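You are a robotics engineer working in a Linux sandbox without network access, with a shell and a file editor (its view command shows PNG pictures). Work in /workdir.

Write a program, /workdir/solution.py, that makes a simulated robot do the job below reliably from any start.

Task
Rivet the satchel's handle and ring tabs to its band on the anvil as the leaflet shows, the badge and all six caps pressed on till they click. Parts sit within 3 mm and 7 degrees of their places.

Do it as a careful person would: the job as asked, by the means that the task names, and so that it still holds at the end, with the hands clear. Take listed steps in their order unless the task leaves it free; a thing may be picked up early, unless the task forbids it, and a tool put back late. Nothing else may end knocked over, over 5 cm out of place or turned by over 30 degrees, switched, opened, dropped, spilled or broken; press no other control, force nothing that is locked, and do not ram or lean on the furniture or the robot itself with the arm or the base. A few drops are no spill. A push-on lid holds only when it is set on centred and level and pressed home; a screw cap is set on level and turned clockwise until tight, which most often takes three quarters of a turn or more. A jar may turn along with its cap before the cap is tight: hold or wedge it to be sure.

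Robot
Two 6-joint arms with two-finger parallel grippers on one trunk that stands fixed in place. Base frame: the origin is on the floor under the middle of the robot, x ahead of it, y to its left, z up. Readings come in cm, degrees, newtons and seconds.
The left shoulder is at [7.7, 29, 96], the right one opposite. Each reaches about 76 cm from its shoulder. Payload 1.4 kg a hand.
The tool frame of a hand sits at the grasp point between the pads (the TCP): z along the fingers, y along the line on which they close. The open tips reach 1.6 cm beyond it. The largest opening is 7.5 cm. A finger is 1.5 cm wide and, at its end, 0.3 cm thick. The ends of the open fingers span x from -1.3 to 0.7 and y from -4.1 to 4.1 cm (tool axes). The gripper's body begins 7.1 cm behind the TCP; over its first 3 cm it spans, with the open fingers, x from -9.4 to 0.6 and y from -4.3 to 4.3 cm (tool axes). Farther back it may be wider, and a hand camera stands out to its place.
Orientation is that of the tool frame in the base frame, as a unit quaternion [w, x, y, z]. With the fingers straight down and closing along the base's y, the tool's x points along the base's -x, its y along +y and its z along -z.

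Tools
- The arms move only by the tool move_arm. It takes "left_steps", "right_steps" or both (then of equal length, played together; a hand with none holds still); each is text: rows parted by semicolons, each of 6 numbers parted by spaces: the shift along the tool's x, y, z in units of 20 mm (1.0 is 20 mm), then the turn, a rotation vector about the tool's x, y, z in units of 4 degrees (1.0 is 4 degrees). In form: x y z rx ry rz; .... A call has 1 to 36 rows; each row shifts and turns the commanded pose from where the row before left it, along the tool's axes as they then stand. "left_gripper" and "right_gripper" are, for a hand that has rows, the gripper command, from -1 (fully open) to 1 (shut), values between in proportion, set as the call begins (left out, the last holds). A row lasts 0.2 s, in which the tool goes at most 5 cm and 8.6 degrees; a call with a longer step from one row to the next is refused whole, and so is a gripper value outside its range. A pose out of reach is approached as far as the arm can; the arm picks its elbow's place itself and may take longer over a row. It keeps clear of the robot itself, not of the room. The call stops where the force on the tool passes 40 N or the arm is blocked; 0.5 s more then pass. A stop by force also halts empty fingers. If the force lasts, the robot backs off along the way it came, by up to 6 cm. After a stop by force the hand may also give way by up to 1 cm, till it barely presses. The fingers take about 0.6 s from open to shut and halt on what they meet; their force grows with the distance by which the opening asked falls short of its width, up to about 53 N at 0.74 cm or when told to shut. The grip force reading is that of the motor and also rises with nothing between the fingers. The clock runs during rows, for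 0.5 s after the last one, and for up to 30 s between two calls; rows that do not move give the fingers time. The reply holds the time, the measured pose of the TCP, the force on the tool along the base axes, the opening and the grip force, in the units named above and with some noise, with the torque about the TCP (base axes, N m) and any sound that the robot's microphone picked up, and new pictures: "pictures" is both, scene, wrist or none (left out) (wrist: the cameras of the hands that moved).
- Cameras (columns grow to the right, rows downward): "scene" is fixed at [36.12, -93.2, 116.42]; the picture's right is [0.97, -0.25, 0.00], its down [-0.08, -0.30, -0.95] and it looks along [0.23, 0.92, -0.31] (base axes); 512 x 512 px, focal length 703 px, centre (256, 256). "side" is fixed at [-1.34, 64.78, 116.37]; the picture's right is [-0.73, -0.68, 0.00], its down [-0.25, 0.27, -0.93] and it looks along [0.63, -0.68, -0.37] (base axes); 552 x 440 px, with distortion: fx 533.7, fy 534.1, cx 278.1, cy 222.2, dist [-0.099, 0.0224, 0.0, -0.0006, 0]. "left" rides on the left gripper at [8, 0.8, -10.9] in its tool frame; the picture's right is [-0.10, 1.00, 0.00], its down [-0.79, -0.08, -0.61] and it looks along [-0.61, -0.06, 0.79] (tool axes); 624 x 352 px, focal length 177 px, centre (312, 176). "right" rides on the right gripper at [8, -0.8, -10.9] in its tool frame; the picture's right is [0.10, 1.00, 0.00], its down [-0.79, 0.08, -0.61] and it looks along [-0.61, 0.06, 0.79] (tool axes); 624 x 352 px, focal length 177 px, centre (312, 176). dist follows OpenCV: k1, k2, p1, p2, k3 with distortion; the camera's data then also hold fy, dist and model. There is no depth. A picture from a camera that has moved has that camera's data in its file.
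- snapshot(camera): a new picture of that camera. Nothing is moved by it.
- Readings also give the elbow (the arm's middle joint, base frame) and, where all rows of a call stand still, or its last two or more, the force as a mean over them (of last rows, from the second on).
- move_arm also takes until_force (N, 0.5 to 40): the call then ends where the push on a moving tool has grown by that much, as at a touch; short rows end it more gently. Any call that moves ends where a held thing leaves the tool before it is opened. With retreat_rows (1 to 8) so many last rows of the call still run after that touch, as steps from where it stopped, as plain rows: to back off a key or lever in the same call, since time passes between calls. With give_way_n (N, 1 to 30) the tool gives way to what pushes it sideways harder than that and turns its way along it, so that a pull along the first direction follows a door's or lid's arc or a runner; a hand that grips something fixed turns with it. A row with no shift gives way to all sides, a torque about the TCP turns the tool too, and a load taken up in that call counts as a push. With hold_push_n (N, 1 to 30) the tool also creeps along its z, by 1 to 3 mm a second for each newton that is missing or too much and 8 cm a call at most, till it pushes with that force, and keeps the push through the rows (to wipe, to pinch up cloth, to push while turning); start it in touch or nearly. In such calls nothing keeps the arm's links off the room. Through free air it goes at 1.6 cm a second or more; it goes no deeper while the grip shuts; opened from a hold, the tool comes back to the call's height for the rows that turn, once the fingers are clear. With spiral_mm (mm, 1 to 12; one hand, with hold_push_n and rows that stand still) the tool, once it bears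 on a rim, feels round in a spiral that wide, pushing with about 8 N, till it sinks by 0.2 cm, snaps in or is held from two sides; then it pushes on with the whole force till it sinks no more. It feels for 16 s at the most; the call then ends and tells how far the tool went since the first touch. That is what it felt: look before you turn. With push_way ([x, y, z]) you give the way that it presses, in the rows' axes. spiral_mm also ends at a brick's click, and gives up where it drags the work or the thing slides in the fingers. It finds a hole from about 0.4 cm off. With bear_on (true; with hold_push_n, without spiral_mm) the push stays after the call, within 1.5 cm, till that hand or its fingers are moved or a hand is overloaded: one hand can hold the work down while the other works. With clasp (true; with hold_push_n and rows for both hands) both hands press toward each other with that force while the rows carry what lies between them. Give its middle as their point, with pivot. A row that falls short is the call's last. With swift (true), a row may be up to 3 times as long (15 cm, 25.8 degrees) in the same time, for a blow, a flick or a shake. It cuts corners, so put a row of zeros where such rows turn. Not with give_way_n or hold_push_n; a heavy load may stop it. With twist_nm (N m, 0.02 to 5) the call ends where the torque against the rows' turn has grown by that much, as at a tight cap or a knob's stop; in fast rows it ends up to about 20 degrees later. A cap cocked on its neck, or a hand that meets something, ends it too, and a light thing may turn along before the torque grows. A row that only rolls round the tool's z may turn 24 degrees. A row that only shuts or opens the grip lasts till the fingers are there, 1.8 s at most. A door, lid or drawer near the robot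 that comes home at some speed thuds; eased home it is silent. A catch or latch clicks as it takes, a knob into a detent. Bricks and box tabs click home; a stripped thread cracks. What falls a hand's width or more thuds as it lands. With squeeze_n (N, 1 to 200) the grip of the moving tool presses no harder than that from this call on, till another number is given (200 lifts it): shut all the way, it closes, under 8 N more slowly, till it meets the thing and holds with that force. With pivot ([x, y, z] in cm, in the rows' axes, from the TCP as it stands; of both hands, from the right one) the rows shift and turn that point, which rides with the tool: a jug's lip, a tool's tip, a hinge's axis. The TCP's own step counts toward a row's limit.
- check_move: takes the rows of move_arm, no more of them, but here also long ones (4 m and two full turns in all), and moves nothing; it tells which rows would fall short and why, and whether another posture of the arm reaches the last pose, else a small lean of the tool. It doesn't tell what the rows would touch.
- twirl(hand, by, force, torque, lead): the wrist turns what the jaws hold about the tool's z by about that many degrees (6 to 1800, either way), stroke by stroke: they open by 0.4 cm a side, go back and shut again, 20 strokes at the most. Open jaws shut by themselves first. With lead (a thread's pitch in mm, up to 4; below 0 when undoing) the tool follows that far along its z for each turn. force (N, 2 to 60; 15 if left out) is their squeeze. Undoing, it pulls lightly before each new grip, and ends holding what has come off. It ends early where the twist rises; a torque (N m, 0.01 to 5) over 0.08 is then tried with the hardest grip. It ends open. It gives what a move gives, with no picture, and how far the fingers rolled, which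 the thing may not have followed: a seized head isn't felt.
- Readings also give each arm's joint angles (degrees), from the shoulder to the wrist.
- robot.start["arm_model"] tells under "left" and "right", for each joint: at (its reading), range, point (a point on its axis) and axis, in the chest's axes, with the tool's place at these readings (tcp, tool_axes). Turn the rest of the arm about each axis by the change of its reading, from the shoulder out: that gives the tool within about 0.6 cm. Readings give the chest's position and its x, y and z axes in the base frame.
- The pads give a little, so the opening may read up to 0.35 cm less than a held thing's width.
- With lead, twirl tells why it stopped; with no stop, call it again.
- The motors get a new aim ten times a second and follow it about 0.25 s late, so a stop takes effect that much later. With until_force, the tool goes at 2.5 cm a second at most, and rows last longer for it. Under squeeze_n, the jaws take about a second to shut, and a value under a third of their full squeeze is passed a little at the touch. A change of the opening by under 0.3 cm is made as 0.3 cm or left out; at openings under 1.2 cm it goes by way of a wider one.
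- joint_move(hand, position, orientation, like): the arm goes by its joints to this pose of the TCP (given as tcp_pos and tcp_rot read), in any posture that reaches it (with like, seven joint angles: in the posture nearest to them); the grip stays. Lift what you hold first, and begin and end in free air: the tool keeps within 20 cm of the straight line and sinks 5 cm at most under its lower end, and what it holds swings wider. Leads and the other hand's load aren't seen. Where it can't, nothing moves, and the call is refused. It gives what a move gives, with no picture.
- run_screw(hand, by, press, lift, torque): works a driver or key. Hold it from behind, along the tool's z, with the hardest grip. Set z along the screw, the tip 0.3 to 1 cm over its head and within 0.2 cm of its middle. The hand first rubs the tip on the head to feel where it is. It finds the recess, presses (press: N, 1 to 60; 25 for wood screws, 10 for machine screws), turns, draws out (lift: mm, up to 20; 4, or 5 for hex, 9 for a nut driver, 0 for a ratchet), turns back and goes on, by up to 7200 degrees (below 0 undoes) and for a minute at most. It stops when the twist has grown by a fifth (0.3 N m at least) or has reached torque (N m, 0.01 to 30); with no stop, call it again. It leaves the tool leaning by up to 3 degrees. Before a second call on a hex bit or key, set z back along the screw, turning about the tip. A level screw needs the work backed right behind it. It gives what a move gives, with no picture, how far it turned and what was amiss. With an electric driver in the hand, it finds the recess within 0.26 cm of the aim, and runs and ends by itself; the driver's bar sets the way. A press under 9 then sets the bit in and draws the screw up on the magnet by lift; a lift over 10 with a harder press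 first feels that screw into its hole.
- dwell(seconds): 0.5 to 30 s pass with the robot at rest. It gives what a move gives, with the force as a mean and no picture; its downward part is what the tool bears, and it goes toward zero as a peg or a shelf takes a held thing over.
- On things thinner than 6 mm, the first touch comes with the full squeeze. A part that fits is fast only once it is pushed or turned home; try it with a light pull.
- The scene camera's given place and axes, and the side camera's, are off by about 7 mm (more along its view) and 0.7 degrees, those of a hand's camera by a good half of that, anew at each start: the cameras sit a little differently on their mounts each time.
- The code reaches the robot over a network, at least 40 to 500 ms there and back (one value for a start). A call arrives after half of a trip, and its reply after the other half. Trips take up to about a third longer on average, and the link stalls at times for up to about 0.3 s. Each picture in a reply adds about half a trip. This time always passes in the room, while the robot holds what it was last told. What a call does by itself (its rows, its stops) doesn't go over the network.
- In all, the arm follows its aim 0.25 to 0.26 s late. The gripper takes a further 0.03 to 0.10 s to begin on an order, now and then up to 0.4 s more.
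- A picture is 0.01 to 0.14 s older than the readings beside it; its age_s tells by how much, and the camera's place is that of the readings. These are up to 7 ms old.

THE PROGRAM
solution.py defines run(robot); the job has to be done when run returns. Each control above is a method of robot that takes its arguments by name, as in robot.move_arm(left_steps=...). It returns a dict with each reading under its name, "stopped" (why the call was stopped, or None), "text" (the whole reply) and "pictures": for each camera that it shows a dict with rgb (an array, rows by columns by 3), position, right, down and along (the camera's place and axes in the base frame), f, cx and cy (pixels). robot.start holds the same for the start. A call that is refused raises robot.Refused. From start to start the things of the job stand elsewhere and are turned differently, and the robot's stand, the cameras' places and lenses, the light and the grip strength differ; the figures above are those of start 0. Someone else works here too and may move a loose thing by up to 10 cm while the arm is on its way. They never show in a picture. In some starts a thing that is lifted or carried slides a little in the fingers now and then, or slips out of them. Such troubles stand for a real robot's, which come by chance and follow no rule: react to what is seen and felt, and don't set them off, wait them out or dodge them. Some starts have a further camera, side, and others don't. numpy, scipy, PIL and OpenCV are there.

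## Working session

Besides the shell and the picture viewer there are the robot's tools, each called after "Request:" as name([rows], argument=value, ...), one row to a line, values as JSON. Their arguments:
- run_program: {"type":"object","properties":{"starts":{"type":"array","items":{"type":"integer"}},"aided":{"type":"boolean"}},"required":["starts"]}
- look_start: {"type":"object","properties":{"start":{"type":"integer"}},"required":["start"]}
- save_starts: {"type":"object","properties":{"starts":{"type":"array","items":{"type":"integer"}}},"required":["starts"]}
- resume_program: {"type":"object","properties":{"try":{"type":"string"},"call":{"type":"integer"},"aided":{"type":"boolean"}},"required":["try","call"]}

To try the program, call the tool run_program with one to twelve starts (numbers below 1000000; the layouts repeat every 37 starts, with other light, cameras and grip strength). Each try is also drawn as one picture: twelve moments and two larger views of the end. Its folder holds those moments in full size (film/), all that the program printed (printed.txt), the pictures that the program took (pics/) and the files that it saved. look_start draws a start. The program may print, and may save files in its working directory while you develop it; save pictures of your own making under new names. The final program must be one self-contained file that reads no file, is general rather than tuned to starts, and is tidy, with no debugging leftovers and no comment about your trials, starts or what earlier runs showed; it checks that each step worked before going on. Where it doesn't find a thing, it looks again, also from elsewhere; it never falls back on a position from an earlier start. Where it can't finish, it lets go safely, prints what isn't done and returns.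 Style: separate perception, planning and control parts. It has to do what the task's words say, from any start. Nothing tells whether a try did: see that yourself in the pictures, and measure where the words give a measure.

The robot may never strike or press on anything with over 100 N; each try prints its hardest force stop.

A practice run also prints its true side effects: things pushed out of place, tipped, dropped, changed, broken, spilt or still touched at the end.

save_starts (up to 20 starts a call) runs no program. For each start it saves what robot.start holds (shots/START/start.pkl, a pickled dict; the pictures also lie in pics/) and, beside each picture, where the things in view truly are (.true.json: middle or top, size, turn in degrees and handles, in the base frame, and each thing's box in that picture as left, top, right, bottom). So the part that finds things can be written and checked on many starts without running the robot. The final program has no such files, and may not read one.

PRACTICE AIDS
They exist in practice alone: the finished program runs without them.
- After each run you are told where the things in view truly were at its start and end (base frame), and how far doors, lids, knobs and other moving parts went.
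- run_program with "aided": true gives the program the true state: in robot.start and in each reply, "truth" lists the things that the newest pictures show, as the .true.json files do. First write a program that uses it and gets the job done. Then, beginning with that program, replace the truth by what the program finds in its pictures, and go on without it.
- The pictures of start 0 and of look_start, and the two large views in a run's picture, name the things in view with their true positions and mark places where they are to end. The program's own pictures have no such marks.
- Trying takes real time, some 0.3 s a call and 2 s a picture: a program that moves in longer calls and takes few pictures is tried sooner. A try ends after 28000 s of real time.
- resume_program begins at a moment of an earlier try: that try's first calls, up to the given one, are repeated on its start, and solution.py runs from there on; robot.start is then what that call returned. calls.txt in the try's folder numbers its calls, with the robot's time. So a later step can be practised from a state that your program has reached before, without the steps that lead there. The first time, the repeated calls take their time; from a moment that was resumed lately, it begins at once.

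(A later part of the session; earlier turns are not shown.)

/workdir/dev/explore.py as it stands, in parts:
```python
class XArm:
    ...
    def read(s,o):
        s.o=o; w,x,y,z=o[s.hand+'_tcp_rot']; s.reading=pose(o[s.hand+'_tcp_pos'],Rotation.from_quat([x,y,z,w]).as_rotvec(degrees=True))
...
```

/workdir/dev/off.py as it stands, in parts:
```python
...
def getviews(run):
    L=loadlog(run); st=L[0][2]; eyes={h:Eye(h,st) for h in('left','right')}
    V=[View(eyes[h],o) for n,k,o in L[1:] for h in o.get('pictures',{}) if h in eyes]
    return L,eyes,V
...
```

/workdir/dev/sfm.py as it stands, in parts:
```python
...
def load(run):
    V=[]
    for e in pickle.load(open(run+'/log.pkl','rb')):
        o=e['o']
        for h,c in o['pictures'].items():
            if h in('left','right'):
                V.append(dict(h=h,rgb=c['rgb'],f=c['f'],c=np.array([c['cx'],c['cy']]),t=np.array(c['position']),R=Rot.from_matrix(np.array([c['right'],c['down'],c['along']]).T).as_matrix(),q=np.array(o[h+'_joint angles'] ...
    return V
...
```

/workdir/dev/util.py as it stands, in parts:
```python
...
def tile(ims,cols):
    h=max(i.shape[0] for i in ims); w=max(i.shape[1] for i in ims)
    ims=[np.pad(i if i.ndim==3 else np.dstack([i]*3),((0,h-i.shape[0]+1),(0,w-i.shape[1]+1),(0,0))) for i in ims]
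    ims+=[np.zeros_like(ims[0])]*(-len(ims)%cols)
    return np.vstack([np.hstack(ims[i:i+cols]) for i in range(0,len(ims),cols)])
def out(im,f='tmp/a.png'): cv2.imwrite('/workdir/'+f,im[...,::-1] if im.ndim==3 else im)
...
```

```bash
cd /workdir; cat src/10_geometry.py src/20_camera.py
```

```text
"""Rivets a satchel's handle and ring tabs to its band on the anvil.

The file has four parts: geometry, perception, planning and control; the job at the end ties
them together. Lengths are in cm, angles in degrees, and poses are 4 x 4 matrices.
"""
import itertools

import cv2
import numpy as np
from scipy.spatial import ConvexHull
from scipy.spatial.transform import Rotation

# =============================================================================================
# Geometry
# =============================================================================================

X, Y, Z = np.eye(3)


def norm(v):
    return np.linalg.norm(v, axis=-1)


def unit(v):
    return v / np.maximum(norm(v), 1e-12)[..., None]


def wrap(angle, period=360.0):
    return (angle + period / 2) % period - period / 2


def heading(v):
    return np.degrees(np.arctan2(v[1], v[0]))


def angle_between(a, b):
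    return np.degrees(np.arctan2(norm(np.cross(a, b)), np.dot(a, b)))


def pose(place=(0, 0, 0), turn=(0, 0, 0)):
    """The pose with this origin and this rotation vector."""
    matrix = np.eye(4)
    matrix[:3, :3] = cv2.Rodrigues(np.radians(np.asarray(turn, float)))[0]
    matrix[:3, 3] = place
    return matrix


def frame(place, x, y, z):
    matrix = np.eye(4)
    matrix[:3] = np.column_stack([x, y, z, place])
    return matrix


def inverse(matrix):
    result = np.eye(4)
    result[:3, :3] = matrix[:3, :3].T
    result[:3, 3] = -matrix[:3, 3] @ matrix[:3, :3]
    return result


def apply(matrix, points):
    return np.asarray(points) @ matrix[:3, :3].T + matrix[:3, 3]


def turn_of(matrix):
    return Rotation.from_matrix(matrix[..., :3, :3]).as_rotvec(degrees=True)


def shifted(matrix, shift):
    return pose(shift) @ matrix


def nudged(matrix, twist):
    """The pose shifted by twist[:3] and turned about its own origin by twist[3:], in outer axes."""
    result = pose(turn=twist[3:]) @ matrix
    result[:3, 3] = matrix[:3, 3] + twist[:3]
    return result


def twist_between(start, end):
    """The twist that nudges start to end."""
    return np.r_[end[:3, 3] - start[:3, 3], turn_of(end @ inverse(start))]


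def pointing(place, yaw, tilt=0.0, lean=0.0):
    """A tool pose with the fingers down, tilted towards the heading yaw and leaning sideways."""
    return (pose(place, yaw * Z) @ pose(turn=(180 - tilt) * Y) @ pose(turn=lean * X))


class Kinematics:
    """The joints of one arm, as its readings describe them."""

    LIMITS = np.array([[-148, 173], [-88, 118], [14, 175], [-88, 88], [2, 178], [-118, 118]])
    SHOULDER, UPPER_ARM, FOREARM, WRIST, FLANGE = 2.0, 26.4, (24.5, 6.0), 7.4, (4.4, 16.63)

    def __init__(self, hand, chest):
        self.sign = 1 if hand == "right" else -1
        self.base = np.asarray(chest) + [6.0, -30.0 * self.sign, 0]

    def chain(self, joints):
        """The tool's pose, and each joint's axis and a point on it."""
        links = [((0, 0, 0), self.sign * Z, 0), (self.SHOULDER * X, Y, 0),
                 (self.UPPER_ARM * Z, Y, 90), ((self.FOREARM[0], 0, self.FOREARM[1]), Y, 90),
                 (-self.WRIST * Z, -self.sign * X, 90), ((0, 0, 0), -self.sign * Z, 0)]
        link, axes, points = pose(self.base), [], []
        for (offset, axis, zero), angle in zip(links, joints):
            link = link @ pose(offset, axis * (angle - zero))
            axes.append(link[:3, :3] @ axis)
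            points.append(link[:3, 3])
        tool = link @ pose((-self.FLANGE[0], 0, -self.FLANGE[1]), 180 * Y)
        return tool, np.array(axes), np.array(points)

    def tool(self, joints):
        return self.chain(joints)[0]

    def joints(self, tool):
        """The joint angles for a tool pose; with the arm stretched out if it is too far."""
        x, _, z, place = tool[:3].T
        wrist = place - self.FLANGE[0] * x - self.FLANGE[1] * z - self.base
        swing = np.arctan2(wrist[1], wrist[0])
        out = np.array([np.cos(swing), np.sin(swing), 0])
        pitch = np.arctan2(z @ out, z[2]) % (2 * np.pi)
        lean = np.arcsin(np.clip(z[1] * out[0] - z[0] * out[1], -1, 1))
        back = np.cos(pitch) * out - np.sin(pitch) * Z
        roll = np.arctan2(np.linalg.det([back, x, z]), back @ x)
        u = wrist @ out - self.SHOULDER - self.WRIST * np.sin(pitch)
        v = wrist[2] - self.WRIST * np.cos(pitch)
        a, b = self.UPPER_ARM, np.hypot(*self.FOREARM)
        bend = np.arccos(np.clip((u * u + v * v - a * a - b * b) / (2 * a * b), -1, 1))
        lift = np.arctan2(u, v) - np.arctan2(b * np.sin(bend), a + b * np.cos(bend))
        elbow = bend + np.arctan2(self.FOREARM[1], self.FOREARM[0])
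        return np.degrees([self.sign * swing, lift, elbow, pitch - lift - elbow,
                           np.pi / 2 - self.sign * lean, self.sign * roll])

    def margin(self, joints):
        """How far the nearest joint is from its limit."""
        return min(np.min(joints - self.LIMITS[:, 0]), np.min(self.LIMITS[:, 1] - joints))

    def loads(self, joints):
        """The torque of the arm's own weight on each joint, in N m."""
        tool, axes, points = self.chain(joints)
        masses = np.array([0, 1.2, 1.0, 0.45, 0.4, 0.7])
        centres = np.array([points[0], points[1:3].mean(0), points[2:4].mean(0), points[3],
                            points[4], points[4] + 7 * tool[:3, 2]])
        beyond = np.triu(np.ones((6, 6))) * masses
        levers = beyond @ centres - beyond.sum(1)[:, None] * points
        return 0.0981 * (axes[:, 1] * levers[:, 0] - axes[:, 0] * levers[:, 1])


# =============================================================================================
# Perception
# =============================================================================================

TABLE = 74.0
FINGER_END = 1.6


class Eye:
    """The camera of one hand, and what is known of how its true pose differs from the read one.

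    The differences are joint offsets, the joints' sag under the arm's weight, the camera's seat
    on its mount, and a shift of the whole arm.
    """

    SPREAD = np.r_[0.4, 0.8, 0.7, 2, 1.5, 2.5, 0.04, 0.07, 0.3, 0.5, [0.3] * 3, [0.3] * 3, 1, 0.4, 0.4]
    SAG = np.array([0.06, 0.08, 0.3, 0.7])  # degrees per N m

    def __init__(self, hand, start):
        self.hand = hand
        self.kinematics = Kinematics(hand, start["chest position"])
        self.mount = inverse(read_tool(start, hand)) @ read_camera(start["pictures"][hand])
        self.errors = np.zeros(len(self.SPREAD))
        self.grip = inverse(self.mount)  # the pose of the fingers in the camera's axes
        self.white = None

    def bend(self, joints):
        """How far the true joint angles are from the read ones."""
        sag = (self.SAG + self.errors[6:10]) * self.kinematics.loads(joints)[1:5]
        return self.errors[:6] + np.r_[0, sag, 0]

    def seat(self):
        return self.mount @ pose(self.errors[10:13], self.errors[13:16])

    def camera(self, joints, slack=0):
        """The true camera pose, and how it is nudged by each joint and by each of the errors."""
        tool, axes, points = self.kinematics.chain(joints + self.bend(joints) + slack)
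        camera = tool @ self.seat()
        by_joint = np.c_[np.radians(np.cross(axes, camera[:3, 3] - points)), axes].T
        by_sag = by_joint[:, 1:5] * self.kinematics.loads(joints)[1:5]
        by_errors = np.c_[by_joint, by_sag, np.kron(np.eye(2), camera[:3, :3]), np.eye(6, 3)]
        return shifted(camera, self.errors[16:]), by_joint, by_errors

    def fingers(self, joints):
        """The true pose of the fingers at these joint readings."""
        tool = self.kinematics.tool(joints + self.bend(joints))
        return shifted(tool @ self.seat() @ self.grip, self.errors[16:])

    def joints_for(self, fingers):
        """The joint readings at which the fingers truly have this pose."""
        tool = shifted(fingers, -self.errors[16:]) @ inverse(self.seat() @ self.grip)
        true = self.kinematics.joints(tool)
        return true - self.bend(true - self.errors[:6])


def read_tool(reply, hand):
    turn = Rotation.from_quat(np.roll(reply[hand + "_tcp_rot"], -1))
    return pose(reply[hand + "_tcp_pos"], turn.as_rotvec(degrees=True))


def read_camera(picture):
    axes = np.column_stack([picture["right"], picture["down"], picture["along"]])
    return pose(picture["position"], turn_of(axes))


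def hull(points):
    return cv2.convexHull(np.asarray(points, np.float32), returnPoints=False)[:, 0]


def fill(mask, outline, value=1):
    corners = np.round(np.clip(outline, -2000, 2000) * 16).astype(np.int32)
    cv2.fillConvexPoly(mask, corners[hull(outline)], value, shift=4)


def finger_solids(opening):
    """The two fingers in the tool frame, each as a stack of convex pieces."""
    # height above the tip, x of the slanted edge, thickness
    sections = [(0, -0.6, 0.2), (1, -1.55, 0.4), (2, -2.45, 0.55), (3, -3.4, 0.8), (4, -4.5, 1.2),
                (5, -6.2, 1.6), (5.8, -9.4, 2.0), (8.7, -9.4, 2.4)]
    return [np.array([(x, side * (opening / 2 + y), FINGER_END - height)
                      for height, edge, thickness in pair for x in (edge, 0.7) for y in (0, thickness)])
            for side in (-1, 1) for pair in zip(sections, sections[1:])]


class View:
    """One picture of a hand camera, white-balanced on the table."""

    SLACK = np.array([0.1, 0.04, 0.06, 0.06, 0.07, 0.07])  # play of the joints

    def __init__(self, eye, reply):
        picture = reply["pictures"][eye.hand]
        self.eye = eye
        self.focal = picture["f"]
        self.centre = np.array([picture["cx"], picture["cy"]]) - 0.5
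        self.opening = reply[eye.hand + "_grip_width"]
        self.joints = eye.kinematics.joints(read_camera(picture) @ inverse(eye.mount))
        self.slack = np.zeros(6)
        self.update()
        self.raw, self.channels = picture["rgb"], {}
        self.clear = self.beside_gripper()
        self.white = self.table_colour()

    def update(self):
        self.camera, self.by_slack, self.by_errors = self.eye.camera(self.joints, self.slack)

    @property
    def fingers(self):
        return self.camera @ self.eye.grip

    def pixels(self, seen):
        """The pixels of points given in the camera's axes."""
        return seen[..., :2] / np.maximum(seen[..., 2:], 0.5) * self.focal + self.centre

    def project(self, points):
        return self.pixels(apply(inverse(self.camera), points))

    def rays(self, pixels):
        flat = (np.asarray(pixels) - self.centre) / self.focal
        return np.concatenate([flat, np.ones_like(flat[..., :1])], -1) @ self.camera[:3, :3].T

    def on_level(self, pixels, level):
        """The points at this height that the pixels show."""
        rays = self.rays(pixels)
        depth = (level - self.camera[2, 3]) / np.minimum(rays[..., 2:], -1e-3)
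        return self.camera[:3, 3] + rays * depth

    def scale(self, points):
        """Pixels per cm at these points."""
        return self.focal / np.maximum((points - self.camera[:3, 3]) @ self.camera[:3, 2], 0.5)

    def beside_gripper(self, margin=2):
        mask = np.zeros(self.raw.shape[:2], np.uint8)
        body = np.array(list(itertools.product((-9.4, 0.7), (-4.6, 4.6), (-6.8, -10.0))))
        for solid in finger_solids(self.opening) + [body]:
            fill(mask, self.pixels(apply(self.eye.grip, solid)))
        return 1 - cv2.dilate(mask, np.ones((2 * margin + 1,) * 2, np.uint8))

    def table_colour(self):
        """The commonest greyish colour where the table should be."""
        rows, columns = np.nonzero(self.clear[::4, ::4])
        spots = self.on_level(np.c_[columns, rows] * 4.0, TABLE)
        colours = self.raw[rows * 4, columns * 4].astype(np.float32) + 1
        tint = np.log(colours[:, 2] / colours[:, 0])
        keep = ((abs(spots[:, 0] - 45) < 22) & (abs(spots[:, 1] - 5) < 35) & (abs(tint - 0.12) < 0.2)
                & (colours[:, 1] > 55))
        if keep.sum() < 50:
            return np.full(3, 130, np.float32) if self.eye.white is None else self.eye.white
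        self.eye.white = np.median(colours[keep], 0)
        return self.eye.white

    def channel(self, name):
        """The picture as "rgb", "grey", "red" or "gold"; the table is 1 or 0, brown is below 0."""
        if name not in self.channels:
            image = self.raw.astype(np.float32) / self.white
            red, green, blue = image.transpose(2, 0, 1)
            if name == "grey":
                image = (red + green + blue) / 3
            elif name == "red":
                image = (red - green) / (red + green + 0.15)
            elif name == "gold":
                image = 2 * ((green - blue) / (green + blue + 0.15) - 1.2 * self.channel("red"))
            self.channels[name] = image
        return self.channels[name]

    def shows(self, points):
        return sample(self.clear, self.project(points), cv2.INTER_NEAREST) > 0


def sample(image, pixels, method=cv2.INTER_LINEAR):
    """The image's values at pixels of any array shape; zero outside it."""
    flat = np.asarray(pixels, np.float32).reshape(-1, 2)
    padded = np.resize(flat, (len(flat) // 512 + 1, 512, 2)) if len(flat) else np.zeros((1, 1, 2), np.float32)
    values = cv2.remap(image, padded, None, method).reshape(-1, *image.shape[2:])
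    return values[:len(flat)].reshape(np.shape(pixels)[:-1] + image.shape[2:])


class Body:
    """A rigid thing: its shape, its pose, and how far that may be from a first guess."""

    def __init__(self, shape, guess, spread=(0,) * 6):
        self.shape = shape
        self.pose = guess.copy()
        self.holder = None  # the eye of the hand that holds it; the pose is then in the tool frame
        self.expect(spread)

    def expect(self, spread):
        self.guess, self.spread = self.pose.copy(), np.maximum(spread, 1e-4)

    @property
    def place(self):
        return self.pose[:3, 3]


class Sighting:
    """Where points of a body were found in a view, each measured along one picture direction."""

    def __init__(self, view, body, points, directions, pixels, noise):
        self.view, self.body, self.points, self.directions = view, body, points, directions
        self.offsets = np.sum(directions * pixels, 1)
        self.noise = np.broadcast_to(noise, len(points))

    def linearise(self):
        """The misfit in pixels and its slopes by nudges of the camera and of the body."""
        view, body = self.view, self.body
        outer = view.fingers if body.holder is view.eye else np.eye(4)
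        world = apply(outer @ body.pose, self.points)
        seen = apply(inverse(view.camera), world)
        misfit = np.sum(self.directions * view.pixels(seen), 1) - self.offsets
        depth = np.maximum(seen[:, 2:], 0.5)
        along = -np.sum(self.directions * seen[:, :2], 1, keepdims=True) / depth
        slope = (np.c_[self.directions, along] * view.focal / depth) @ view.camera[:3, :3].T
        by_camera = -np.c_[slope, np.radians(np.cross(world - view.camera[:3, 3], slope))]
        slope = slope @ outer[:3, :3]
        by_body = np.c_[slope, np.radians(np.cross(self.points @ body.pose[:3, :3].T, slope))]
        return misfit, by_camera * (body.holder is not view.eye), by_body


def adjust(sightings, bodies=(), views=(), eyes=(), tolerance=1.0, rounds=2):
    """Moves the given bodies, views and eyes to fit the sightings; returns the covariances."""
    slots, size = {}, 0
    for item in (*bodies, *views, *eyes):
        width = len(Eye.SPREAD) if item in eyes else 6
        slots[item], size = np.arange(size, size + width), size + width
    for _ in range(rounds):
        weights = np.concatenate([b.spread for b in bodies] + [View.SLACK] * len(views)
                                 + [Eye.SPREAD] * len(eyes)) ** -2.0
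        gradient = weights * np.concatenate([twist_between(b.guess, b.pose) for b in bodies]
                                            + [v.slack for v in views] + [e.errors for e in eyes])
        normal = np.diag(weights)
        for sighting in sightings:
            view = sighting.view
            misfit, by_camera, by_body = sighting.linearise()
            blocks = [(slots[item], slope) for item, slope in (
                (sighting.body, by_body), (view, by_camera @ view.by_slack),
                (view.eye, by_camera @ view.by_errors)) if item in slots]
            if blocks:
                index, slope = np.concatenate([b[0] for b in blocks]), np.hstack([b[1] for b in blocks])
                weight = sighting.noise ** -2.0 / (1 + (misfit / tolerance) ** 2)
                normal[np.ix_(index, index)] += slope.T @ (slope * weight[:, None])
                gradient[index] += slope.T @ (weight * misfit)
        covariance = np.linalg.inv(normal)
        step = -covariance @ gradient
        for body in bodies:
            body.pose = nudged(body.pose, step[slots[body]])
        for eye in eyes:
            eye.errors = eye.errors + step[slots[eye]]
        for view in views:
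            view.slack = view.slack + step[slots[view]]
            view.update()
    return {item: covariance[np.ix_(slot, slot)] for item, slot in slots.items()}


def gold_spots(view):
    """The middles of the gold patches that are about as big as a post or a cap."""
    gold = cv2.GaussianBlur(view.channel("gold"), (0, 0), 0.9)
    count, labels, boxes, _ = cv2.connectedComponentsWithStats((gold > 0.14).astype(np.uint8))
    spots = []
    for label in range(1, count):
        left, top, width, height, area = boxes[label]
        if area < 5 or max(width, height) > 60 or min(left, top) < 2:
            continue
        window = np.s_[top - 2:top + height + 2, left - 2:left + width + 2]
        if view.clear[window].shape != (height + 4, width + 4) or not view.clear[window].all():
            continue
        patch = gold[window] * (labels[window] == label)
        weight = np.clip(patch / patch.max() * 2.5 - 0.5, 0, 1)
        rows, columns = np.indices(weight.shape)
        pixel = np.array([np.sum(weight * columns), np.sum(weight * rows)]) / weight.sum()
        pixel += [left - 2, top - 2]
        place = view.on_level(pixel, TABLE + 0.5)
        area = weight.sum() / view.scale(place) ** 2 / norm(view.rays(pixel))
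        if patch.max() > 0.2 and 0.35 < area < 2.0 and 12 < place[0] < 82 and abs(place[1]) < 60:
            spots.append(pixel)
    return np.reshape(spots, (-1, 2))


def match_patterns(seen, known, reach):
    """Pairs points of two plane patterns that differ by a small shift, turn and scale."""
    seen, known = seen[:, 0] + 1j * seen[:, 1], known[:, 0] + 1j * known[:, 1]
    best, pairs = 0, []
    for a, b in zip(*np.nonzero(abs(seen[:, None] - known) < reach)):
        for scale, turn in itertools.product((0.92, 1, 1.08), np.radians(np.linspace(-1.2, 1.2, 7) * reach)):
            gaps = abs(((seen - seen[a]) * scale * np.exp(1j * turn) + known[b])[:, None] - known)
            score = np.exp(-(gaps.min(1) / 1.2) ** 2).sum()
            if score > best:
                best = score
                pairs = [(i, j) for i, j in enumerate(gaps.argmin(1))
                         if gaps[i, j] < 1.5 and gaps[:, j].argmin() == i]
    return pairs if len(pairs) >= 3 else []


def calibrate_on_spots(views):
    """Finds the eyes' errors from how the small gold parts line up between views."""
    def sight(view, body, pixel):
        return Sighting(view, body, np.zeros((2, 3)), np.eye(2), np.array([pixel] * 2), 0.5)

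    marks, sightings, done = [], [], []
    for view in views:
        view.update()
        pixels = gold_spots(view)
        known = sum(other.eye is view.eye for other in done)
        done.append(view)
        eyes = list({other.eye: 0 for other in done})
        pairs = []
        if marks and len(pixels):
            pairs = match_patterns(view.on_level(pixels, TABLE + 0.5), np.array([m.place for m in marks]),
                                   8.0 if known < 2 else 3.0)
        if pairs:
            adjust(sightings + [sight(view, marks[j], pixels[i]) for i, j in pairs], marks, done, eyes, 4.0, 4)
        for pixel in pixels:
            gaps = [norm(view.project(mark.place) - pixel) for mark in marks]
            if not gaps or min(gaps) > 3 + 0.4 * view.scale(view.on_level(pixel, TABLE)):
                marks.append(Body(None, pose(view.on_level(pixel, TABLE + 0.45)), (5, 5, 0.3, 0, 0, 0)))
                gaps.append(0)
            sightings.append(sight(view, marks[np.argmin(gaps)], pixel))
        adjust(sightings, marks, done, eyes, 1.0, 2)
    adjust(sightings, marks, done, eyes, 0.7, 4)
    return marks, sightings
```

```bash
cd /workdir; cat src/21_shapes.py src/22_find.py
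```

```text
class Piece:
    """A convex piece of a shape. Its look names a channel and whether it is high (1), low (-1)
    or just different (0) inside the outline; a piece with no look only hides things."""

    def __init__(self, corners, look=None, solid=True):
        self.corners, self.look = np.array(corners, float), look
        self.planes = np.unique(ConvexHull(self.corners).equations.round(6), axis=0) if solid else None

    def crossed(self, origin, points, margin):
        """How far along each sight line (1 is at the point) it enters the piece; inf if never."""
        gap = -(self.planes[:, :3] @ origin + self.planes[:, 3] - margin)
        rate = (points - origin) @ self.planes[:, :3].T
        share = gap / np.where(abs(rate) < 1e-9, 1e-9, rate)
        enter = np.where(rate <= -1e-9, share, 0).max(1)
        return np.where(enter < np.where(rate > -1e-9, share, np.inf).min(1), enter, np.inf)


def prism(outline, *levels):
    return np.vstack([np.c_[outline, np.full(len(outline), level)] for level in levels])


def circle(radius, x=0.0, y=0.0, count=16):
    angles = np.arange(count) * 2 * np.pi / count
    return np.c_[np.cos(angles), np.sin(angles)] * radius + [x, y]


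def rectangle(half_length, half_width, corner=0.0):
    signs = np.array([(1, 1), (-1, 1), (-1, -1), (1, -1)])
    centres = signs * [half_length - corner, half_width - corner]
    return np.vstack([circle(corner, *centre, count=16 if corner else 1) for centre in centres])


def turned(*profile):
    """The corners of a round piece, from (radius, height) pairs."""
    return np.vstack([prism(circle(radius), level) for radius, level in profile])


def outer_frame(view, body):
    return view.fingers @ body.pose if body.holder is view.eye else body.pose


def hidden(view, points, blockers, margin=0.0):
    """Which of the points lie behind one of the bodies."""
    result, origin = np.zeros(len(points), bool), view.camera[:3, 3]
    for blocker in blockers:
        if blocker.holder in (None, view.eye):
            inward = inverse(outer_frame(view, blocker))
            start, ends = apply(inward, origin), apply(inward, points)
            miss = norm(np.cross(unit(ends - start), blocker.shape.middle - start))
            if miss.min() < blocker.shape.radius + margin:
                for piece in blocker.shape.solids:
                    result |= piece.crossed(start, ends, margin) < 1
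    return result


def outline_samples(view, body, blockers=(), spacing=2.0):
    """Yields each look with the visible points of its outlines, their pixels and outward normals."""
    placed = outer_frame(view, body)
    to_camera = inverse(view.camera) @ placed
    origin = inverse(to_camera)[:3, 3]
    margin = 1.0 / view.scale(placed[:3, 3])
    blockers = [blocker for blocker in blockers if blocker is not body]
    for piece in body.shape.pieces:
        seen = apply(to_camera, piece.corners)
        if piece.look is None or seen[:, 2].min() < 1.5:
            continue
        order = hull(view.pixels(seen))
        corners, seen = piece.corners[order], seen[order]
        sides = np.roll(view.pixels(seen), -1, 0) - view.pixels(seen)
        lengths = np.maximum(norm(sides), 1e-6)
        count = int(np.clip(lengths.sum() / spacing, 10, 700))
        run = (np.arange(count) + 0.5) / count * lengths.sum()
        side = np.searchsorted(np.cumsum(lengths), run)
        after = (side + 1) % len(corners)
        share = 1 - (np.cumsum(lengths)[side] - run) / lengths[side]
        share = share * seen[side, 2] / (share * seen[side, 2] + (1 - share) * seen[after, 2])
        points = corners[side] + share[:, None] * (corners[after] - corners[side])
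        normals = unit(sides[side])[:, ::-1] * [1, -1]
        pixels = view.pixels(apply(to_camera, points))
        keep = np.all([sample(view.clear, pixels + step * normals, cv2.INTER_NEAREST) for step in (-2, 2)], 0)
        for other in body.shape.solids:
            if other is not piece and keep.any():
                if other.look == piece.look and piece.planes is not None:
                    keep &= np.isinf(other.crossed(origin, points, 0.5 * margin))
                else:
                    keep &= other.crossed(origin, points, -0.02) > 0.995
        if keep.any():
            nearer = points + 0.4 * unit(origin - points)
            keep &= ~hidden(view, apply(placed, nearer), blockers, min(margin, 0.12))
        if keep.any():
            yield piece.look, points[keep], pixels[keep], normals[keep]


def trace(view, body, reach=2.0, blockers=(), noise=0.6):
    """Finds the body's outlines within about reach pixels of where its pose puts them."""
    steps = np.arange(-np.ceil(reach + 2.5), np.ceil(reach + 2.5) + 0.1, 0.5)
    found, tried = [], 0
    for (name, sign), points, pixels, normals in outline_samples(view, body, blockers):
        spots = pixels[:, None] + steps[:, None] * normals[:, None]
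        sideways = normals[:, None, ::-1] * [0.7, -0.7]
        profile = sum(sample(view.channel(name), spots + k * sideways) for k in (-1, 0, 1)) / 3
        change = profile[:, :-3] - profile[:, 3:]
        change = np.maximum(sign * change, 0) if sign else norm(change) / np.sqrt(3)
        offsets = (steps[:-3] + steps[3:]) / 2
        peak = np.argmax(change * np.exp(-0.5 * (offsets / reach) ** 2) * (abs(offsets) <= reach + 0.5), 1)
        near = abs(offsets - offsets[peak, None]) <= 1.6
        strength = np.max(change * near, 1)
        weight = np.maximum(change - 0.5 * strength[:, None], 0) * near + 1e-9
        shift = weight @ offsets / weight.sum(1)
        good = strength > 0.04
        tried += len(points)
        found.append((points[good], normals[good], (pixels + shift[:, None] * normals)[good],
                      noise * np.hypot(1, 0.08 / strength[good])))
    if not found:
        found = [(np.zeros((0, 3)), np.zeros((0, 2)), np.zeros((0, 2)), np.zeros(0))]
    sighting = Sighting(view, body, *map(np.concatenate, zip(*found)))
    sighting.tried = tried
    return sighting


LIGHT, DARK, GOLD, RED, ANY = ("grey", 1), ("grey", -1), ("gold", 1), ("red", 1), ("rgb", 0)


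class Shape:
    """The convex pieces of a kind of thing, in its own frame."""

    def __init__(self, name, pieces):
        self.name, self.pieces = name, pieces
        self.solids = [piece for piece in pieces if piece.planes is not None]
        self.corners = np.vstack([piece.corners for piece in pieces])
        self.middle = (self.corners.min(0) + self.corners.max(0)) / 2
        self.radius = norm(self.corners - self.middle).max()


ANVIL_PLATE, ANVIL_TOP, BLOCK_TOP = 0.8, 2.5, 1.2
ANVIL = Shape("anvil", [
    Piece(prism(rectangle(14.9, 3.2, 0.1), 0, 0.58), DARK),
    Piece(prism(rectangle(14.1, 1.12), 0.58, ANVIL_TOP)),
    Piece(prism(rectangle(14.1, 1.12, 0.15), ANVIL_TOP), LIGHT, solid=False),
    *(Piece(prism(circle(0.36, x, y), 0.86), LIGHT, solid=False) for x in (-13.6, 13.6) for y in (-2.2, 2.2))])
BLOCK = Shape("rivet block", [Piece(prism(rectangle(6, 8, 0.2), 0, BLOCK_TOP), RED)])
POST = Shape("post", [Piece(turned((0.54, 0), (0.54, 0.14)), GOLD),
                      Piece(turned((0.2, 0.05), (0.2, 1.3), (0.11, 1.52)), GOLD)])
CAP = Shape("cap", [Piece(turned((0.59, 0), (0.59, 0.62), (0.5, 0.8), (0.3, 0.91), (0.05, 0.95)), GOLD)])


class Plan:
    """Looks down on the table: pictures are laid out on a level, in cells of a fixed size."""

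    def __init__(self, cell=0.25, low=(14, -46), high=(86, 62)):
        self.cell, self.low = cell, np.array(low, float)
        self.grid = np.stack(np.meshgrid(*(np.arange(a, b, cell) for a, b in zip(low, high))), -1)

    def mosaic(self, views, level, measure):
        """The weighted mean over the views of measure(view), an image, laid out on this level."""
        points = np.dstack([self.grid, np.full(self.grid.shape[:2], level)])
        total = weights = 0
        for view in views:
            pixels = view.project(points)
            weight = sample(view.clear, pixels, cv2.INTER_NEAREST) * norm(points - view.camera[:3, 3]) ** -3.0
            total, weights = total + weight * sample(measure(view), pixels), weights + weight
        return (total / np.maximum(weights, 1e-9)).astype(np.float32)

    def kernel(self, yaw, inside, reach):
        """A patch turned by yaw that averages over the cells where inside(along, across) holds."""
        ticks = np.arange(-int(reach / self.cell), int(reach / self.cell) + 1) * self.cell
        turned = (ticks + 1j * ticks[:, None]) * np.exp(-1j * np.radians(yaw))
        patch = inside(turned.real, turned.imag).astype(np.float32)
        return patch / patch.sum()

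    def search(self, terms, yaws, reach):
        """The score, place and yaw at which the sum of (mosaic, inside) means is highest."""
        best = (-np.inf, None, None)
        for yaw in yaws:
            score = sum(cv2.filter2D(image, -1, self.kernel(yaw, inside, reach), borderType=cv2.BORDER_REPLICATE) for image, inside in terms)
            cell = np.unravel_index(score.argmax(), score.shape)
            if score[cell] > best[0]:
                best = (score[cell], self.grid[cell], yaw)
        return best


def box(half_length, half_width):
    return lambda along, across: (abs(along) < half_length) & (abs(across) < half_width)


def rim(inner, outer):
    return lambda along, across: box(*outer)(along, across) & ~box(*inner)(along, across)


def search_anvil(views):
    """The anvil's rough pose: a light bar on a dark plate."""
    def grey(view):
        return np.minimum(view.channel("grey"), 1.1)

    plan = Plan(low=(22, -36), high=(72, 42))
    bar, plate = plan.mosaic(views, TABLE + 2.7, grey), plan.mosaic(views, TABLE + 0.8, grey)
    _, place, yaw = plan.search([(bar, box(13.5, 0.9)), (-2 * plate, rim((14.2, 1.3), (15, 2.9))),
                                 (plate, rim((15.3, 3.3), (16.3, 4.3)))], np.arange(46, 135, 2), 17)
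    return pose((*place, TABLE), yaw * Z)


def refine(body, views, blockers=(), reaches=(3, 2, 1.5)):
    """Fits the body's pose to its outlines; returns the share of them that was found in place."""
    for reach in reaches:
        sightings = [trace(view, body, reach, blockers) for view in views]
        body.covariance = adjust(sightings, [body], tolerance=reach / 2.5)[body]
    found = sum(np.sum(abs(sighting.linearise()[0]) < 1) for sighting in sightings)
    return found / max(sum(sighting.tried for sighting in sightings), 8)


def best_views(views, place, blockers, count, radius=0.55):
    """The views that show most of a small thing at this place, and largest."""
    probes = place + radius * np.array([X, -X, Y, -Y, Z, 0 * Z])
    merits = [np.mean(view.shows(probes) & ~hidden(view, probes, blockers)) ** 3 * view.scale(place)
              if view.shows(place) else 0 for view in views]
    return [views[i] for i in np.argsort(merits)[::-1][:count] if merits[i] > 0.3 * max(merits)]


def gold_match(body, views):
    """How well a gold body's silhouette explains the gold round it, from 1 down."""
    misfit = total = 1e-6
    bores = []
    for view in views:
        middle = apply(body.pose, body.shape.middle)
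        half = int(1.25 * view.scale(middle) * norm(view.rays(view.project(middle))) + 3)
        corner = np.round(view.project(middle)) - half
        drawn = np.zeros((8 * half, 8 * half), np.uint8)
        for piece in body.shape.solids:
            fill(drawn, (view.project(apply(body.pose, piece.corners)) - corner + 0.5) * 4 - 0.5, 255)
        drawn = cv2.resize(drawn.astype(np.float32) / 255, None, None, 0.25, 0.25, cv2.INTER_AREA)
        drawn = cv2.GaussianBlur(drawn, (0, 0), 0.8)
        pixels = np.dstack(np.meshgrid(*[np.arange(2 * half)] * 2)) + corner
        usable = sample(view.clear, pixels) * (cv2.dilate(drawn, np.ones((5, 5))) > 0.02)
        gold = np.clip((sample(view.channel("gold"), pixels) - 0.05) / 0.38, 0, 1)
        misfit, total = misfit + np.sum(usable * (gold - drawn) ** 2), total + np.sum(usable * drawn ** 2)
        if body.shape is CAP and unit(view.camera[:3, 3] - body.place) @ body.pose[:3, 2] < -0.4:
            face = apply(body.pose, np.vstack([prism(circle(0.44), 0), prism(circle(0.06), 0)]))
            ring, bore = sample(view.channel("grey"), view.project(face)).reshape(2, -1).mean(1)
            bores.append(0.4 * ((ring - bore) / max(ring, 0.1) - 0.12))
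    return 1 - misfit / total + np.sum(bores) / len(views)


# Each way that a post or cap can rest: the turn of its axis from upright, the height of its
# origin, and the point of its axis that looks like its middle.
RESTS = [(POST, 0, 0.0, 0.45), (POST, 106, 0.53, 0.5), (CAP, 0, 0.0, 0.45), (CAP, 90, 0.6, 0.45),
         (CAP, 180, 0.95, 0.45)]


def identify(place, level, views, blockers, rests=RESTS):
    """The post or cap, resting on this level, that best explains the gold at this place."""
    best = (-np.inf, None)
    for shape, tilt, height, middle in rests:
        options = []
        for yaw in np.arange(0, 360, 22.5) if tilt % 180 else [0]:
            guess = pose(turn=yaw * Z) @ pose(turn=tilt * Y)
            guess[:3, 3] = *(place - middle * guess[:3, 2])[:2], level + height
            options.append(Body(shape, guess, (1, 1, 0.03, 0, 0, 20 * (tilt % 180 > 0))))
        body = max(options, key=lambda option: gold_match(option, views))
        refine(body, views, blockers, (2, 1.5, 1.5))
        best = max(best, (gold_match(body, views) - 0.015 * (tilt > 0), body), key=lambda pair: pair[0])
    return best


def level_at(place, supports):
    """The height of the top of whatever lies under this place."""
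    level = TABLE
    for body in supports:
        inward = inverse(body.pose)
        for piece in body.shape.solids:
            start, end = apply(inward, [(*place[:2], TABLE + 10), (*place[:2], TABLE)])
            level = max(level, TABLE + 10 * (1 - piece.crossed(start, end[None], 0)[0]))
    return TABLE + ANVIL_PLATE if abs(level - TABLE - 0.58) < 0.05 else level


def find_rivets(views, supports, blockers, known=()):
    """All posts and caps that the views show, besides the known ones."""
    spots = [(view, pixel) for view in views for pixel in gold_spots(view)]
    spots.sort(key=lambda spot: -spot[0].scale(spot[0].on_level(spot[1], TABLE)))
    found, tried = [], [apply(body.pose, body.shape.middle) for body in known]
    for view, pixel in spots:
        if any(norm(view.project(place) - pixel) < 0.7 * view.scale(place) for place in tried):
            continue
        best = (0.17, None, None, None)
        for level in TABLE + np.array([0, ANVIL_PLATE, BLOCK_TOP, ANVIL_TOP]):
            place = view.on_level(pixel, level + 0.45)
            if abs(level_at(place, supports) - level) < 0.2:
                seeing = best_views(views, place, blockers, 6)
                golds = [sample(other.channel("gold"), other.project(place)) for other in seeing]
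                if len(seeing) > 1 and np.percentile(golds, 30) > best[0]:
                    best = (np.percentile(golds, 30), place, level, seeing)
        _, place, level, seeing = best
        if place is not None:
            place = triangulate(seeing, place)
            tried.append(place)
            score, body = identify(place, level, seeing, blockers)
            if score > 0.6 and all(norm(body.place - other.place) > 0.7 for other in (*found, *known)):
                body.score = score
                found.append(body)
    return found


def triangulate(views, place):
    """Moves a place on its level to the middle of the gold that the views show round it."""
    ticks = np.linspace(-0.8, 0.8, 17)
    around = np.dstack([*np.meshgrid(ticks, ticks), np.zeros((17, 17))]).reshape(-1, 3)
    for _ in range(2):
        gold = np.mean([np.clip(sample(view.channel("gold"), view.project(place + around)), 0, 0.4)
                        for view in views], 0)
        weight = np.maximum(gold - 0.5 * gold.max(), 0) + 1e-9
        place = place + weight @ around / weight.sum()
    return place


def search_block(views, anvil):
    """The wooden block's pose; it is looked for near the anvil."""
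    def wood(view):
        return np.clip(1 - abs(view.channel("red") - 0.13) / 0.1, 0, 1)

    plan = Plan(0.4, anvil.place[:2] - 40, anvil.place[:2] + 40)
    mosaic = plan.mosaic(views, TABLE + BLOCK_TOP, wood)
    _, place, yaw = plan.search([(mosaic, box(5.8, 7.8)), (-mosaic, rim((6.3, 8.3), (8, 10)))],
                                np.arange(0, 180, 3), 13)
    return pose((*place, TABLE), yaw * Z)
```

```bash
cd /workdir; cat dev/harness.py dev/explore.py dev/survey1.py dev/off.py dev/util.py dev/dims.py tmp/t.py
```

```text
# ---- dev harness ----
import pickle as _pk, os as _os, time as _time, traceback as _tb
class Recorder:
    def __init__(s, robot):
        s.r = robot; s.start = robot.start; s.Refused = robot.Refused; s.log = [('start', {}, s.slim(robot.start))]
    def slim(s, o):
        o = dict(o); o['pictures'] = {k: dict(v, rgb=cv2.imencode('.png', v['rgb'])[1]) for k, v in o.get('pictures', {}).items()}
        return o
    def __getattr__(s, name):
        if name.startswith('__'): raise AttributeError(name)
        f = getattr(s.r, name)
        def call(**k):
            try: o = f(**k)
            except s.Refused as e:
                s.log.append((name, k, {'refused': str(e)})); raise
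            s.log.append((name, k, s.slim(o))); return o
        return call
    def save(s): _pk.dump(s.log, open('log.pkl', 'wb'))

class XArm:
    def __init__(s, robot, hand):
        s.robot=robot; s.hand=hand; s.kin=Kinematics(hand, robot.start['chest position']); s.read(robot.start); s.aim=s.reading.copy()
    def read(s,o):
        s.o=o; w,x,y,z=o[s.hand+'_tcp_rot']; s.reading=pose(o[s.hand+'_tcp_pos'],Rotation.from_quat([x,y,z,w]).as_rotvec(degrees=True))
    def row(s,T):
        d=inverse(s.aim)@T; sh=d[:3,3].round(2); tu=turn_of(d).round(2); s.aim=s.aim@pose(sh,tu)
        return ' '.join('%g'%v for v in np.r_[sh/2,tu/4])
    def send(s,way,grip=None,**k):
        if grip is not None: k[s.hand+'_gripper']=grip
        o=s.robot.move_arm(**{s.hand+'_steps':';'.join(s.row(T) for T in way)},**k); s.read(o)
        if o['stopped'] or 'reach' in o['text']: print('!!',o['stopped'],[l for l in o['text'].split('\n') if 'reach' in l]); s.aim=s.reading.copy()
        return o
    def swing(s,T,hold=2,**k):
        a,b=s.kin.joints(s.aim),s.kin.joints(T)
        if s.kin.margin(b)<1: print('skip',T[:3,3],b.round()); return
        tw=twist_between(s.aim,T); n=int(max(norm(tw[:3])/3.5,norm(tw[3:])/6.5,abs(b-a).max()/6))+1
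        return s.send([s.kin.tool(a+(b-a)*(i+1)/n) for i in range(n)]+[T]*hold,**k)

TOUR={'right':[(30,-20,96,20,0,0),(40,-10,92,10,0,0),(48,-13,89,20,14,0),(42,-10,87,70,5,0),(42,-27,88,80,5,0),(36,-18,90,30,0,24),(36,-16,89,20,0,-24),(38,-14,88,-45,0,0),(25,-12,88,0,-8,0),(27,-28,88,-10,0,0)],
      'left':[(30,18,96,-20,0,0),(40,10,92,-10,0,0),(48,13,89,-20,14,0),(42,10,87,-70,5,0),(44,29,88,-70,5,0),(36,18,90,-30,0,-24),(36,16,89,-20,0,24),(38,20,88,45,0,0),(25,12,88,0,-8,0),(29,32,88,10,0,0)]}
def run(robot):
    robot=Recorder(robot)
    A={h:XArm(robot,h) for h in('left','right')}
    A['left'].swing(pointing((24,42,98),20))
    for h in('right','left'):
        for x,y,z,*r in TOUR[h]: A[h].swing(pointing((x,y,z),*r),pictures='wrist')
        A[h].swing(pointing((24,42*-A[h].kin.sign,98),20*-A[h].kin.sign))
    robot.save()
import sys; sys.path.insert(0,'/workdir/dev')
from util import *
for f in sorted(glob.glob('/workdir/src/*.py')): exec(compile(open(f).read(),f,'exec'))
def getviews(run):
    L=loadlog(run); st=L[0][2]; eyes={h:Eye(h,st) for h in('left','right')}
    V=[View(eyes[h],o) for n,k,o in L[1:] for h in o.get('pictures',{}) if h in eyes]
    return L,eyes,V
def truth(k):
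    T={}
    for f in glob.glob('/workdir/shots/%d/pics/*.true.json'%(k%37)):
        for t in json.load(open(f))['things']: T[(t['name'],tuple(t['centre']))]=t
    return list(T.values())
def rect(v,T,ea,eb,res,ch=None):
    A,B=np.meshgrid(np.arange(ea[0],ea[1],res)+res/2,np.arange(eb[1],eb[0],-res)-res/2)
    uv=v.project(apply(T,np.dstack([A,B,0*A])))
    return sample(v.raw if ch is None else v.channel(ch),uv,cv2.INTER_CUBIC),sample(v.clear,uv,cv2.INTER_NEAREST)
S9=[0,1,2,3,4,5,8,14,17,22,28,35]
def draw(v,bodies,s=3,box=None,blockers=(),found=True,reach=2):
    im=zoom(v.raw,s).copy(); U=[]
    for b in bodies:
        for look,P,uv,n in outline_samples(v,b,blockers):
            U.append(uv)
            for p in uv: cv2.circle(im,tuple(((p+.5)*s-.5).round().astype(int)),0 if s<6 else 1,(255,0,0),-1)
    if box is not None:
        if np.isscalar(box):
            c=np.vstack(U).mean(0) if U else v.project(outer_frame(v,bodies[0])[:3,3]); c=np.clip(c,box,[624-box,352-box]); box=(c[0]-box,c[1]-box,c[0]+box,c[1]+box)
        x0,y0,x1,y1=[int(a)*s for a in box]; im=im[y0:y1,x0:x1]
    return im
def calib(V):
    eyes=list({v.eye:0 for v in V})
    marks,S=calibrate_on_spots(V); A=Body(ANVIL,search_anvil(V),(1,1,.0,0,0,2))
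    for r in (4,3): adjust([trace(v,A,r) for v in V],[A],tolerance=r/2)
    for r in (3,2,1.5,1.5):
        T=[trace(v,A,r,noise=1) for v in V]; adjust(S+T,[A]+marks,V,eyes,tolerance=r/3)
    return A,marks,S,T
def facing(v,o,ext,res,ch=None):
    d=unit(o-v.camera[:3,3]); a=unit(np.cross(d,Z)); b=np.cross(a,d)
    return rect(v,frame(o,a,b,-d),(-ext,ext),(-ext,ext),res,ch)[0]
def nearest(V,p,k):
    return sorted([v for v in V if v.shows(p+np.array([[1,1,0],[-1,-1,0],[1,-1,1],[-1,1,1]])*.7).all()],key=lambda v:-v.scale(p))[:k]
import pickle, cv2, numpy as np, glob, json, os, sys, time
np.set_printoptions(precision=3,suppress=True,linewidth=170)
def loadlog(run):
    L=pickle.load(open(run+'/log.pkl','rb'))
    for n,k,o in L:
        for p in o.get('pictures',{}).values(): p['rgb']=cv2.imdecode(p['rgb'],1)
    return L
def tile(ims,cols):
    h=max(i.shape[0] for i in ims); w=max(i.shape[1] for i in ims)
    ims=[np.pad(i if i.ndim==3 else np.dstack([i]*3),((0,h-i.shape[0]+1),(0,w-i.shape[1]+1),(0,0))) for i in ims]
    ims+=[np.zeros_like(ims[0])]*(-len(ims)%cols)
    return np.vstack([np.hstack(ims[i:i+cols]) for i in range(0,len(ims),cols)])
def out(im,f='tmp/a.png'): cv2.imwrite('/workdir/'+f,im[...,::-1] if im.ndim==3 else im)
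def u8(a,lo=0,hi=1): return np.clip((a-lo)/(hi-lo)*255,0,255).astype(np.uint8)
def zoom(im,s): return cv2.resize(im,None,fx=s,fy=s,interpolation=cv2.INTER_CUBIC)
def label(im,t): im=np.ascontiguousarray(im); cv2.putText(im,str(t),(2,11),0,.4,(255,255,0),1); return im
from scipy.spatial import cKDTree
def dimrows(s,fn,d,blockers=()):
    "slope of each misfit by the dims, and edge polarity"
    b=s.body; keep=b.shape
    def samp(dd):
        b.shape=SH(fn,dd); o=list(outline_samples(s.view,b,blockers))
        return np.vstack([x[1] for x in o]),np.vstack([x[2] for x in o]),np.concatenate([np.full(len(x[1]),x[0][1]) for x in o]),np.vstack([x[3] for x in o])
    J=np.zeros((len(s.points),len(d)))
    P,U,sg,N=samp(d); i0=cKDTree(np.c_[P,N]).query(np.c_[s.points,s.directions])[1]
    for k in range(len(d)):
        P2,U2,_,N2=samp(d+1e-3*np.eye(len(d))[k]); dist,i=cKDTree(np.c_[P2,N2*.01]).query(np.c_[s.points,s.directions*.01])
        J[:,k]=np.clip(np.sum((U2[i]-U[i0])*s.directions,1)/1e-3*(dist<.02),-60,60)
    b.shape=keep
    return J,sg[i0]
_c={}
def SH(fn,d):
    k=(fn,tuple(d))
    if k not in _c: _c[k]=fn(d)
    return _c[k]
def dimsystem(T,other,fn,d,bodies,views,eyes,tol,blockers=(),biaseyes=None):
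    "reduced normal equations for dims; T are sightings of the shape"
    slots,size={},len(d)
    be=biaseyes or []
    for it in (*bodies,*views,*eyes):
        w=len(Eye.SPREAD) if it in eyes else 6; slots[it]=np.arange(size,size+w); size+=w
    for e in be: slots[(e,'b')]=np.arange(size,size+1); size+=1
    W=np.concatenate([np.zeros(len(d))]+[b.spread**-2. for b in bodies]+[View.SLACK**-2.]*len(views)+[Eye.SPREAD**-2.]*len(eyes)+[np.ones(len(be))*4])
    g=W*np.concatenate([np.zeros(len(d))]+[twist_between(b.guess,b.pose) for b in bodies]+[v.slack for v in views]+[e.errors for e in eyes]+[np.zeros(len(be))]); H=np.diag(W)
    for s in T+other:
        if not len(s.points): continue
        r,bc,bb=s.linearise(); v=s.view
        bl=[(slots[i],j) for i,j in((s.body,bb),(v,bc@v.by_slack),(v.eye,bc@v.by_errors)) if i in slots]
        if any(s is t for t in T):
            J,sg=dimrows(s,fn,d,blockers); bl.append((np.arange(len(d)),J))
            if be: bl.append((slots[(v.eye,'b')],sg[:,None]*1.))
        if not bl: continue
        ix=np.concatenate([b[0] for b in bl]); J=np.hstack([b[1] for b in bl]); w=s.noise**-2./(1+(r/tol)**2)
        H[np.ix_(ix,ix)]+=J.T@(J*w[:,None]); g[ix]+=J.T@(w*r)
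    n=len(d); K=np.linalg.solve(H[n:,n:],np.c_[H[n:,:n],g[n:]])
    return H[:n,:n]-H[:n,n:]@K[:,:n],g[:n]-H[:n,n:]@K[:,n],(lambda dd:-(K[:,n]+K[:,:n]@dd)[len(K)-len(be):])
exec(open('/workdir/dev/off.py').read())
D=[]
for k in S9:
    L,eyes,V=getviews('runs/009_start%d'%k); t=time.time()
    A,marks,S,T=calib(V); B=Body(BLOCK,search_block(V,A),(1,1,0,0,0,3)); q=refine(B,V,[A])
    R=find_rivets(V,[A,B],[A,B])
    print(k,'t%.1f'%(time.time()-t),'block',(B.place-A.place)[:2].round(2),turn_of(B.pose)[2].round(1),'%.2f'%q)
    Tr=[t for t in truth(k) if 'rivet' in t['name'] and 'block' not in t['name']]; P=np.array([t['centre'] for t in Tr]); G=np.array([apply(r.pose,r.shape.middle) for r in R])
    off=np.median([G[norm(G-p).argmin()]-p for p in P],0); off[2]=0; s=''
    for r,g in zip(R,G):
        i=norm(P+off-g).argmin(); tl=angle_between(r.pose[:3,2],Z)
        if norm(P[i]+off-g)>1: s+=' extra %s(%d,%d,%.1f)T%d %.2f'%(r.shape.name,*g,tl,r.score)
        elif r.shape.name not in Tr[i]['name'] or abs(tl-Tr[i]['tilt'])>20: s+=' WRONG %s T%d %.2f vs %s T%d'%(r.shape.name,tl,r.score,Tr[i]['name'],Tr[i]['tilt'])
    for t,p in zip(Tr,P):
        if norm(G-p-off).min()>1: s+=' MISSED %s %s T%d'%(t['name'],p,t['tilt'])
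    print('   ',len(R),np.sort([r.score for r in R]).round(2).tolist(),s)
    for v in V: v.channels={}
```

View /workdir/start0/pics/000_side.png

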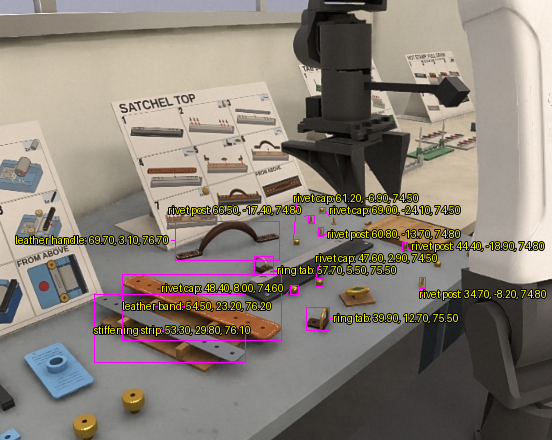

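```bash
cd /workdir; cat > tmp/t3.py <<'E'
exec(open('/workdir/dev/off.py').read())
L,eyes,V=getviews('runs/009_start2')
out(tile([v.raw for v in (V[0],V[1],V[3],V[4],V[11],V[14])],2))
E
python3 tmp/t3.py; python3 -c "
import json;print(json.dumps(json.load(open('/workdir/shots/2/pics/000_scene.true.json')))[:3000])"
```

```text
{"time_s": 0.0, "things": [{"name": "stiffening strip", "centre": [52.0, 33.8, 76.1], "size": [26.8, 2.8, 0.2], "yaw": -11.0, "tilt": 0, "foot_top_z": [76.0, 76.1], "box": [201, 165, 279, 182]}, {"name": "leather band", "centre": [50.8, 27.2, 76.2], "size": [28.4, 4.0, 0.3], "yaw": -11.0, "tilt": 0, "foot_top_z": [76.0, 76.3], "box": [161, 179, 291, 208]}, {"name": "rivet post", "centre": [28.2, -23.4, 74.8], "size": [1.1, 1.1, 1.6], "yaw": 49.0, "tilt": 0, "foot_top_z": [74.0, 75.6], "box": [196, 447, 204, 458]}, {"name": "rivet post", "centre": [39.4, 8.6, 74.8], "size": [1.1, 1.1, 1.6], "yaw": 150.0, "tilt": 0, "foot_top_z": [74.0, 75.6], "box": [199, 268, 205, 277]}, {"name": "rivet post", "centre": [57.7, -5.7, 74.8], "size": [1.1, 1.1, 1.6], "yaw": -100.0, "tilt": 0, "foot_top_z": [74.0, 75.6], "box": [326, 293, 332, 302]}, {"name": "rivet post", "centre": [36.3, -7.2, 74.4], "size": [1.1, 1.1, 1.6], "yaw": -166.0, "tilt": 106, "foot_top_z": [73.4, 75.3], "box": [213, 340, 220, 349]}, {"name": "rivet post", "centre": [37.1, 11.9, 74.8], "size": [1.1, 1.1, 1.6], "yaw": 11.0, "tilt": 0, "foot_top_z": [74.0, 75.6], "box": [181, 260, 187, 268]}, {"name": "rivet post", "centre": [56.4, -12.5, 74.8], "size": [1.1, 1.1, 1.6], "yaw": -6.0, "tilt": 0, "foot_top_z": [74.0, 75.6], "box": [339, 324, 345, 333]}, {"name": "leather handle", "centre": [59.9, 9.1, 76.7], "size": [21.2, 2.4, 5.6], "yaw": 99.0, "tilt": 0, "foot_top_z": [73.9, 79.5], "box": [268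, 211, 340, 278]}, {"name": "ring tab", "centre": [44.4, 45.1, 75.5], "size": [2.9, 3.1, 3.0], "yaw": 173.0, "tilt": 0, "foot_top_z": [74.0, 77.0]}, {"name": "ring tab", "centre": [30.3, 1.9, 75.5], "size": [2.9, 3.1, 3.0], "yaw": -156.0, "tilt": 0, "foot_top_z": [74.0, 77.0], "box": [151, 306, 173, 323]}, {"name": "rivet cap", "centre": [63.5, -15.2, 74.5], "size": [1.2, 1.2, 1.0], "yaw": 33.0, "tilt": 0, "foot_top_z": [74.0, 75.0], "box": [384, 323, 392, 332]}, {"name": "rivet cap", "centre": [39.4, 15.5, 74.5], "size": [1.2, 1.2, 1.0], "yaw": 86.0, "tilt": 0, "foot_top_z": [74.0, 75.0], "box": [186, 246, 193, 253]}, {"name": "rivet cap", "centre": [39.4, -3.7, 74.5], "size": [1.2, 1.2, 1.0], "yaw": -141.0, "tilt": 0, "foot_top_z": [74.0, 75.0], "box": [222, 318, 230, 326]}, {"name": "rivet cap", "centre": [29.1, -18.8, 74.5], "size": [1.2, 1.2, 1.0], "yaw": -139.0, "tilt": 0, "foot_top_z": [74.0, 75.0], "box": [190, 416, 200, 426]}, {"name": "rivet cap", "centre": [53.2, 15.8, 74.5], "size": [1.2, 1.2, 1.0], "yaw": 25.0, "tilt": 0, "foot_top_z": [74.0, 75.0], "box": [253, 226, 259, 233]}]}
```

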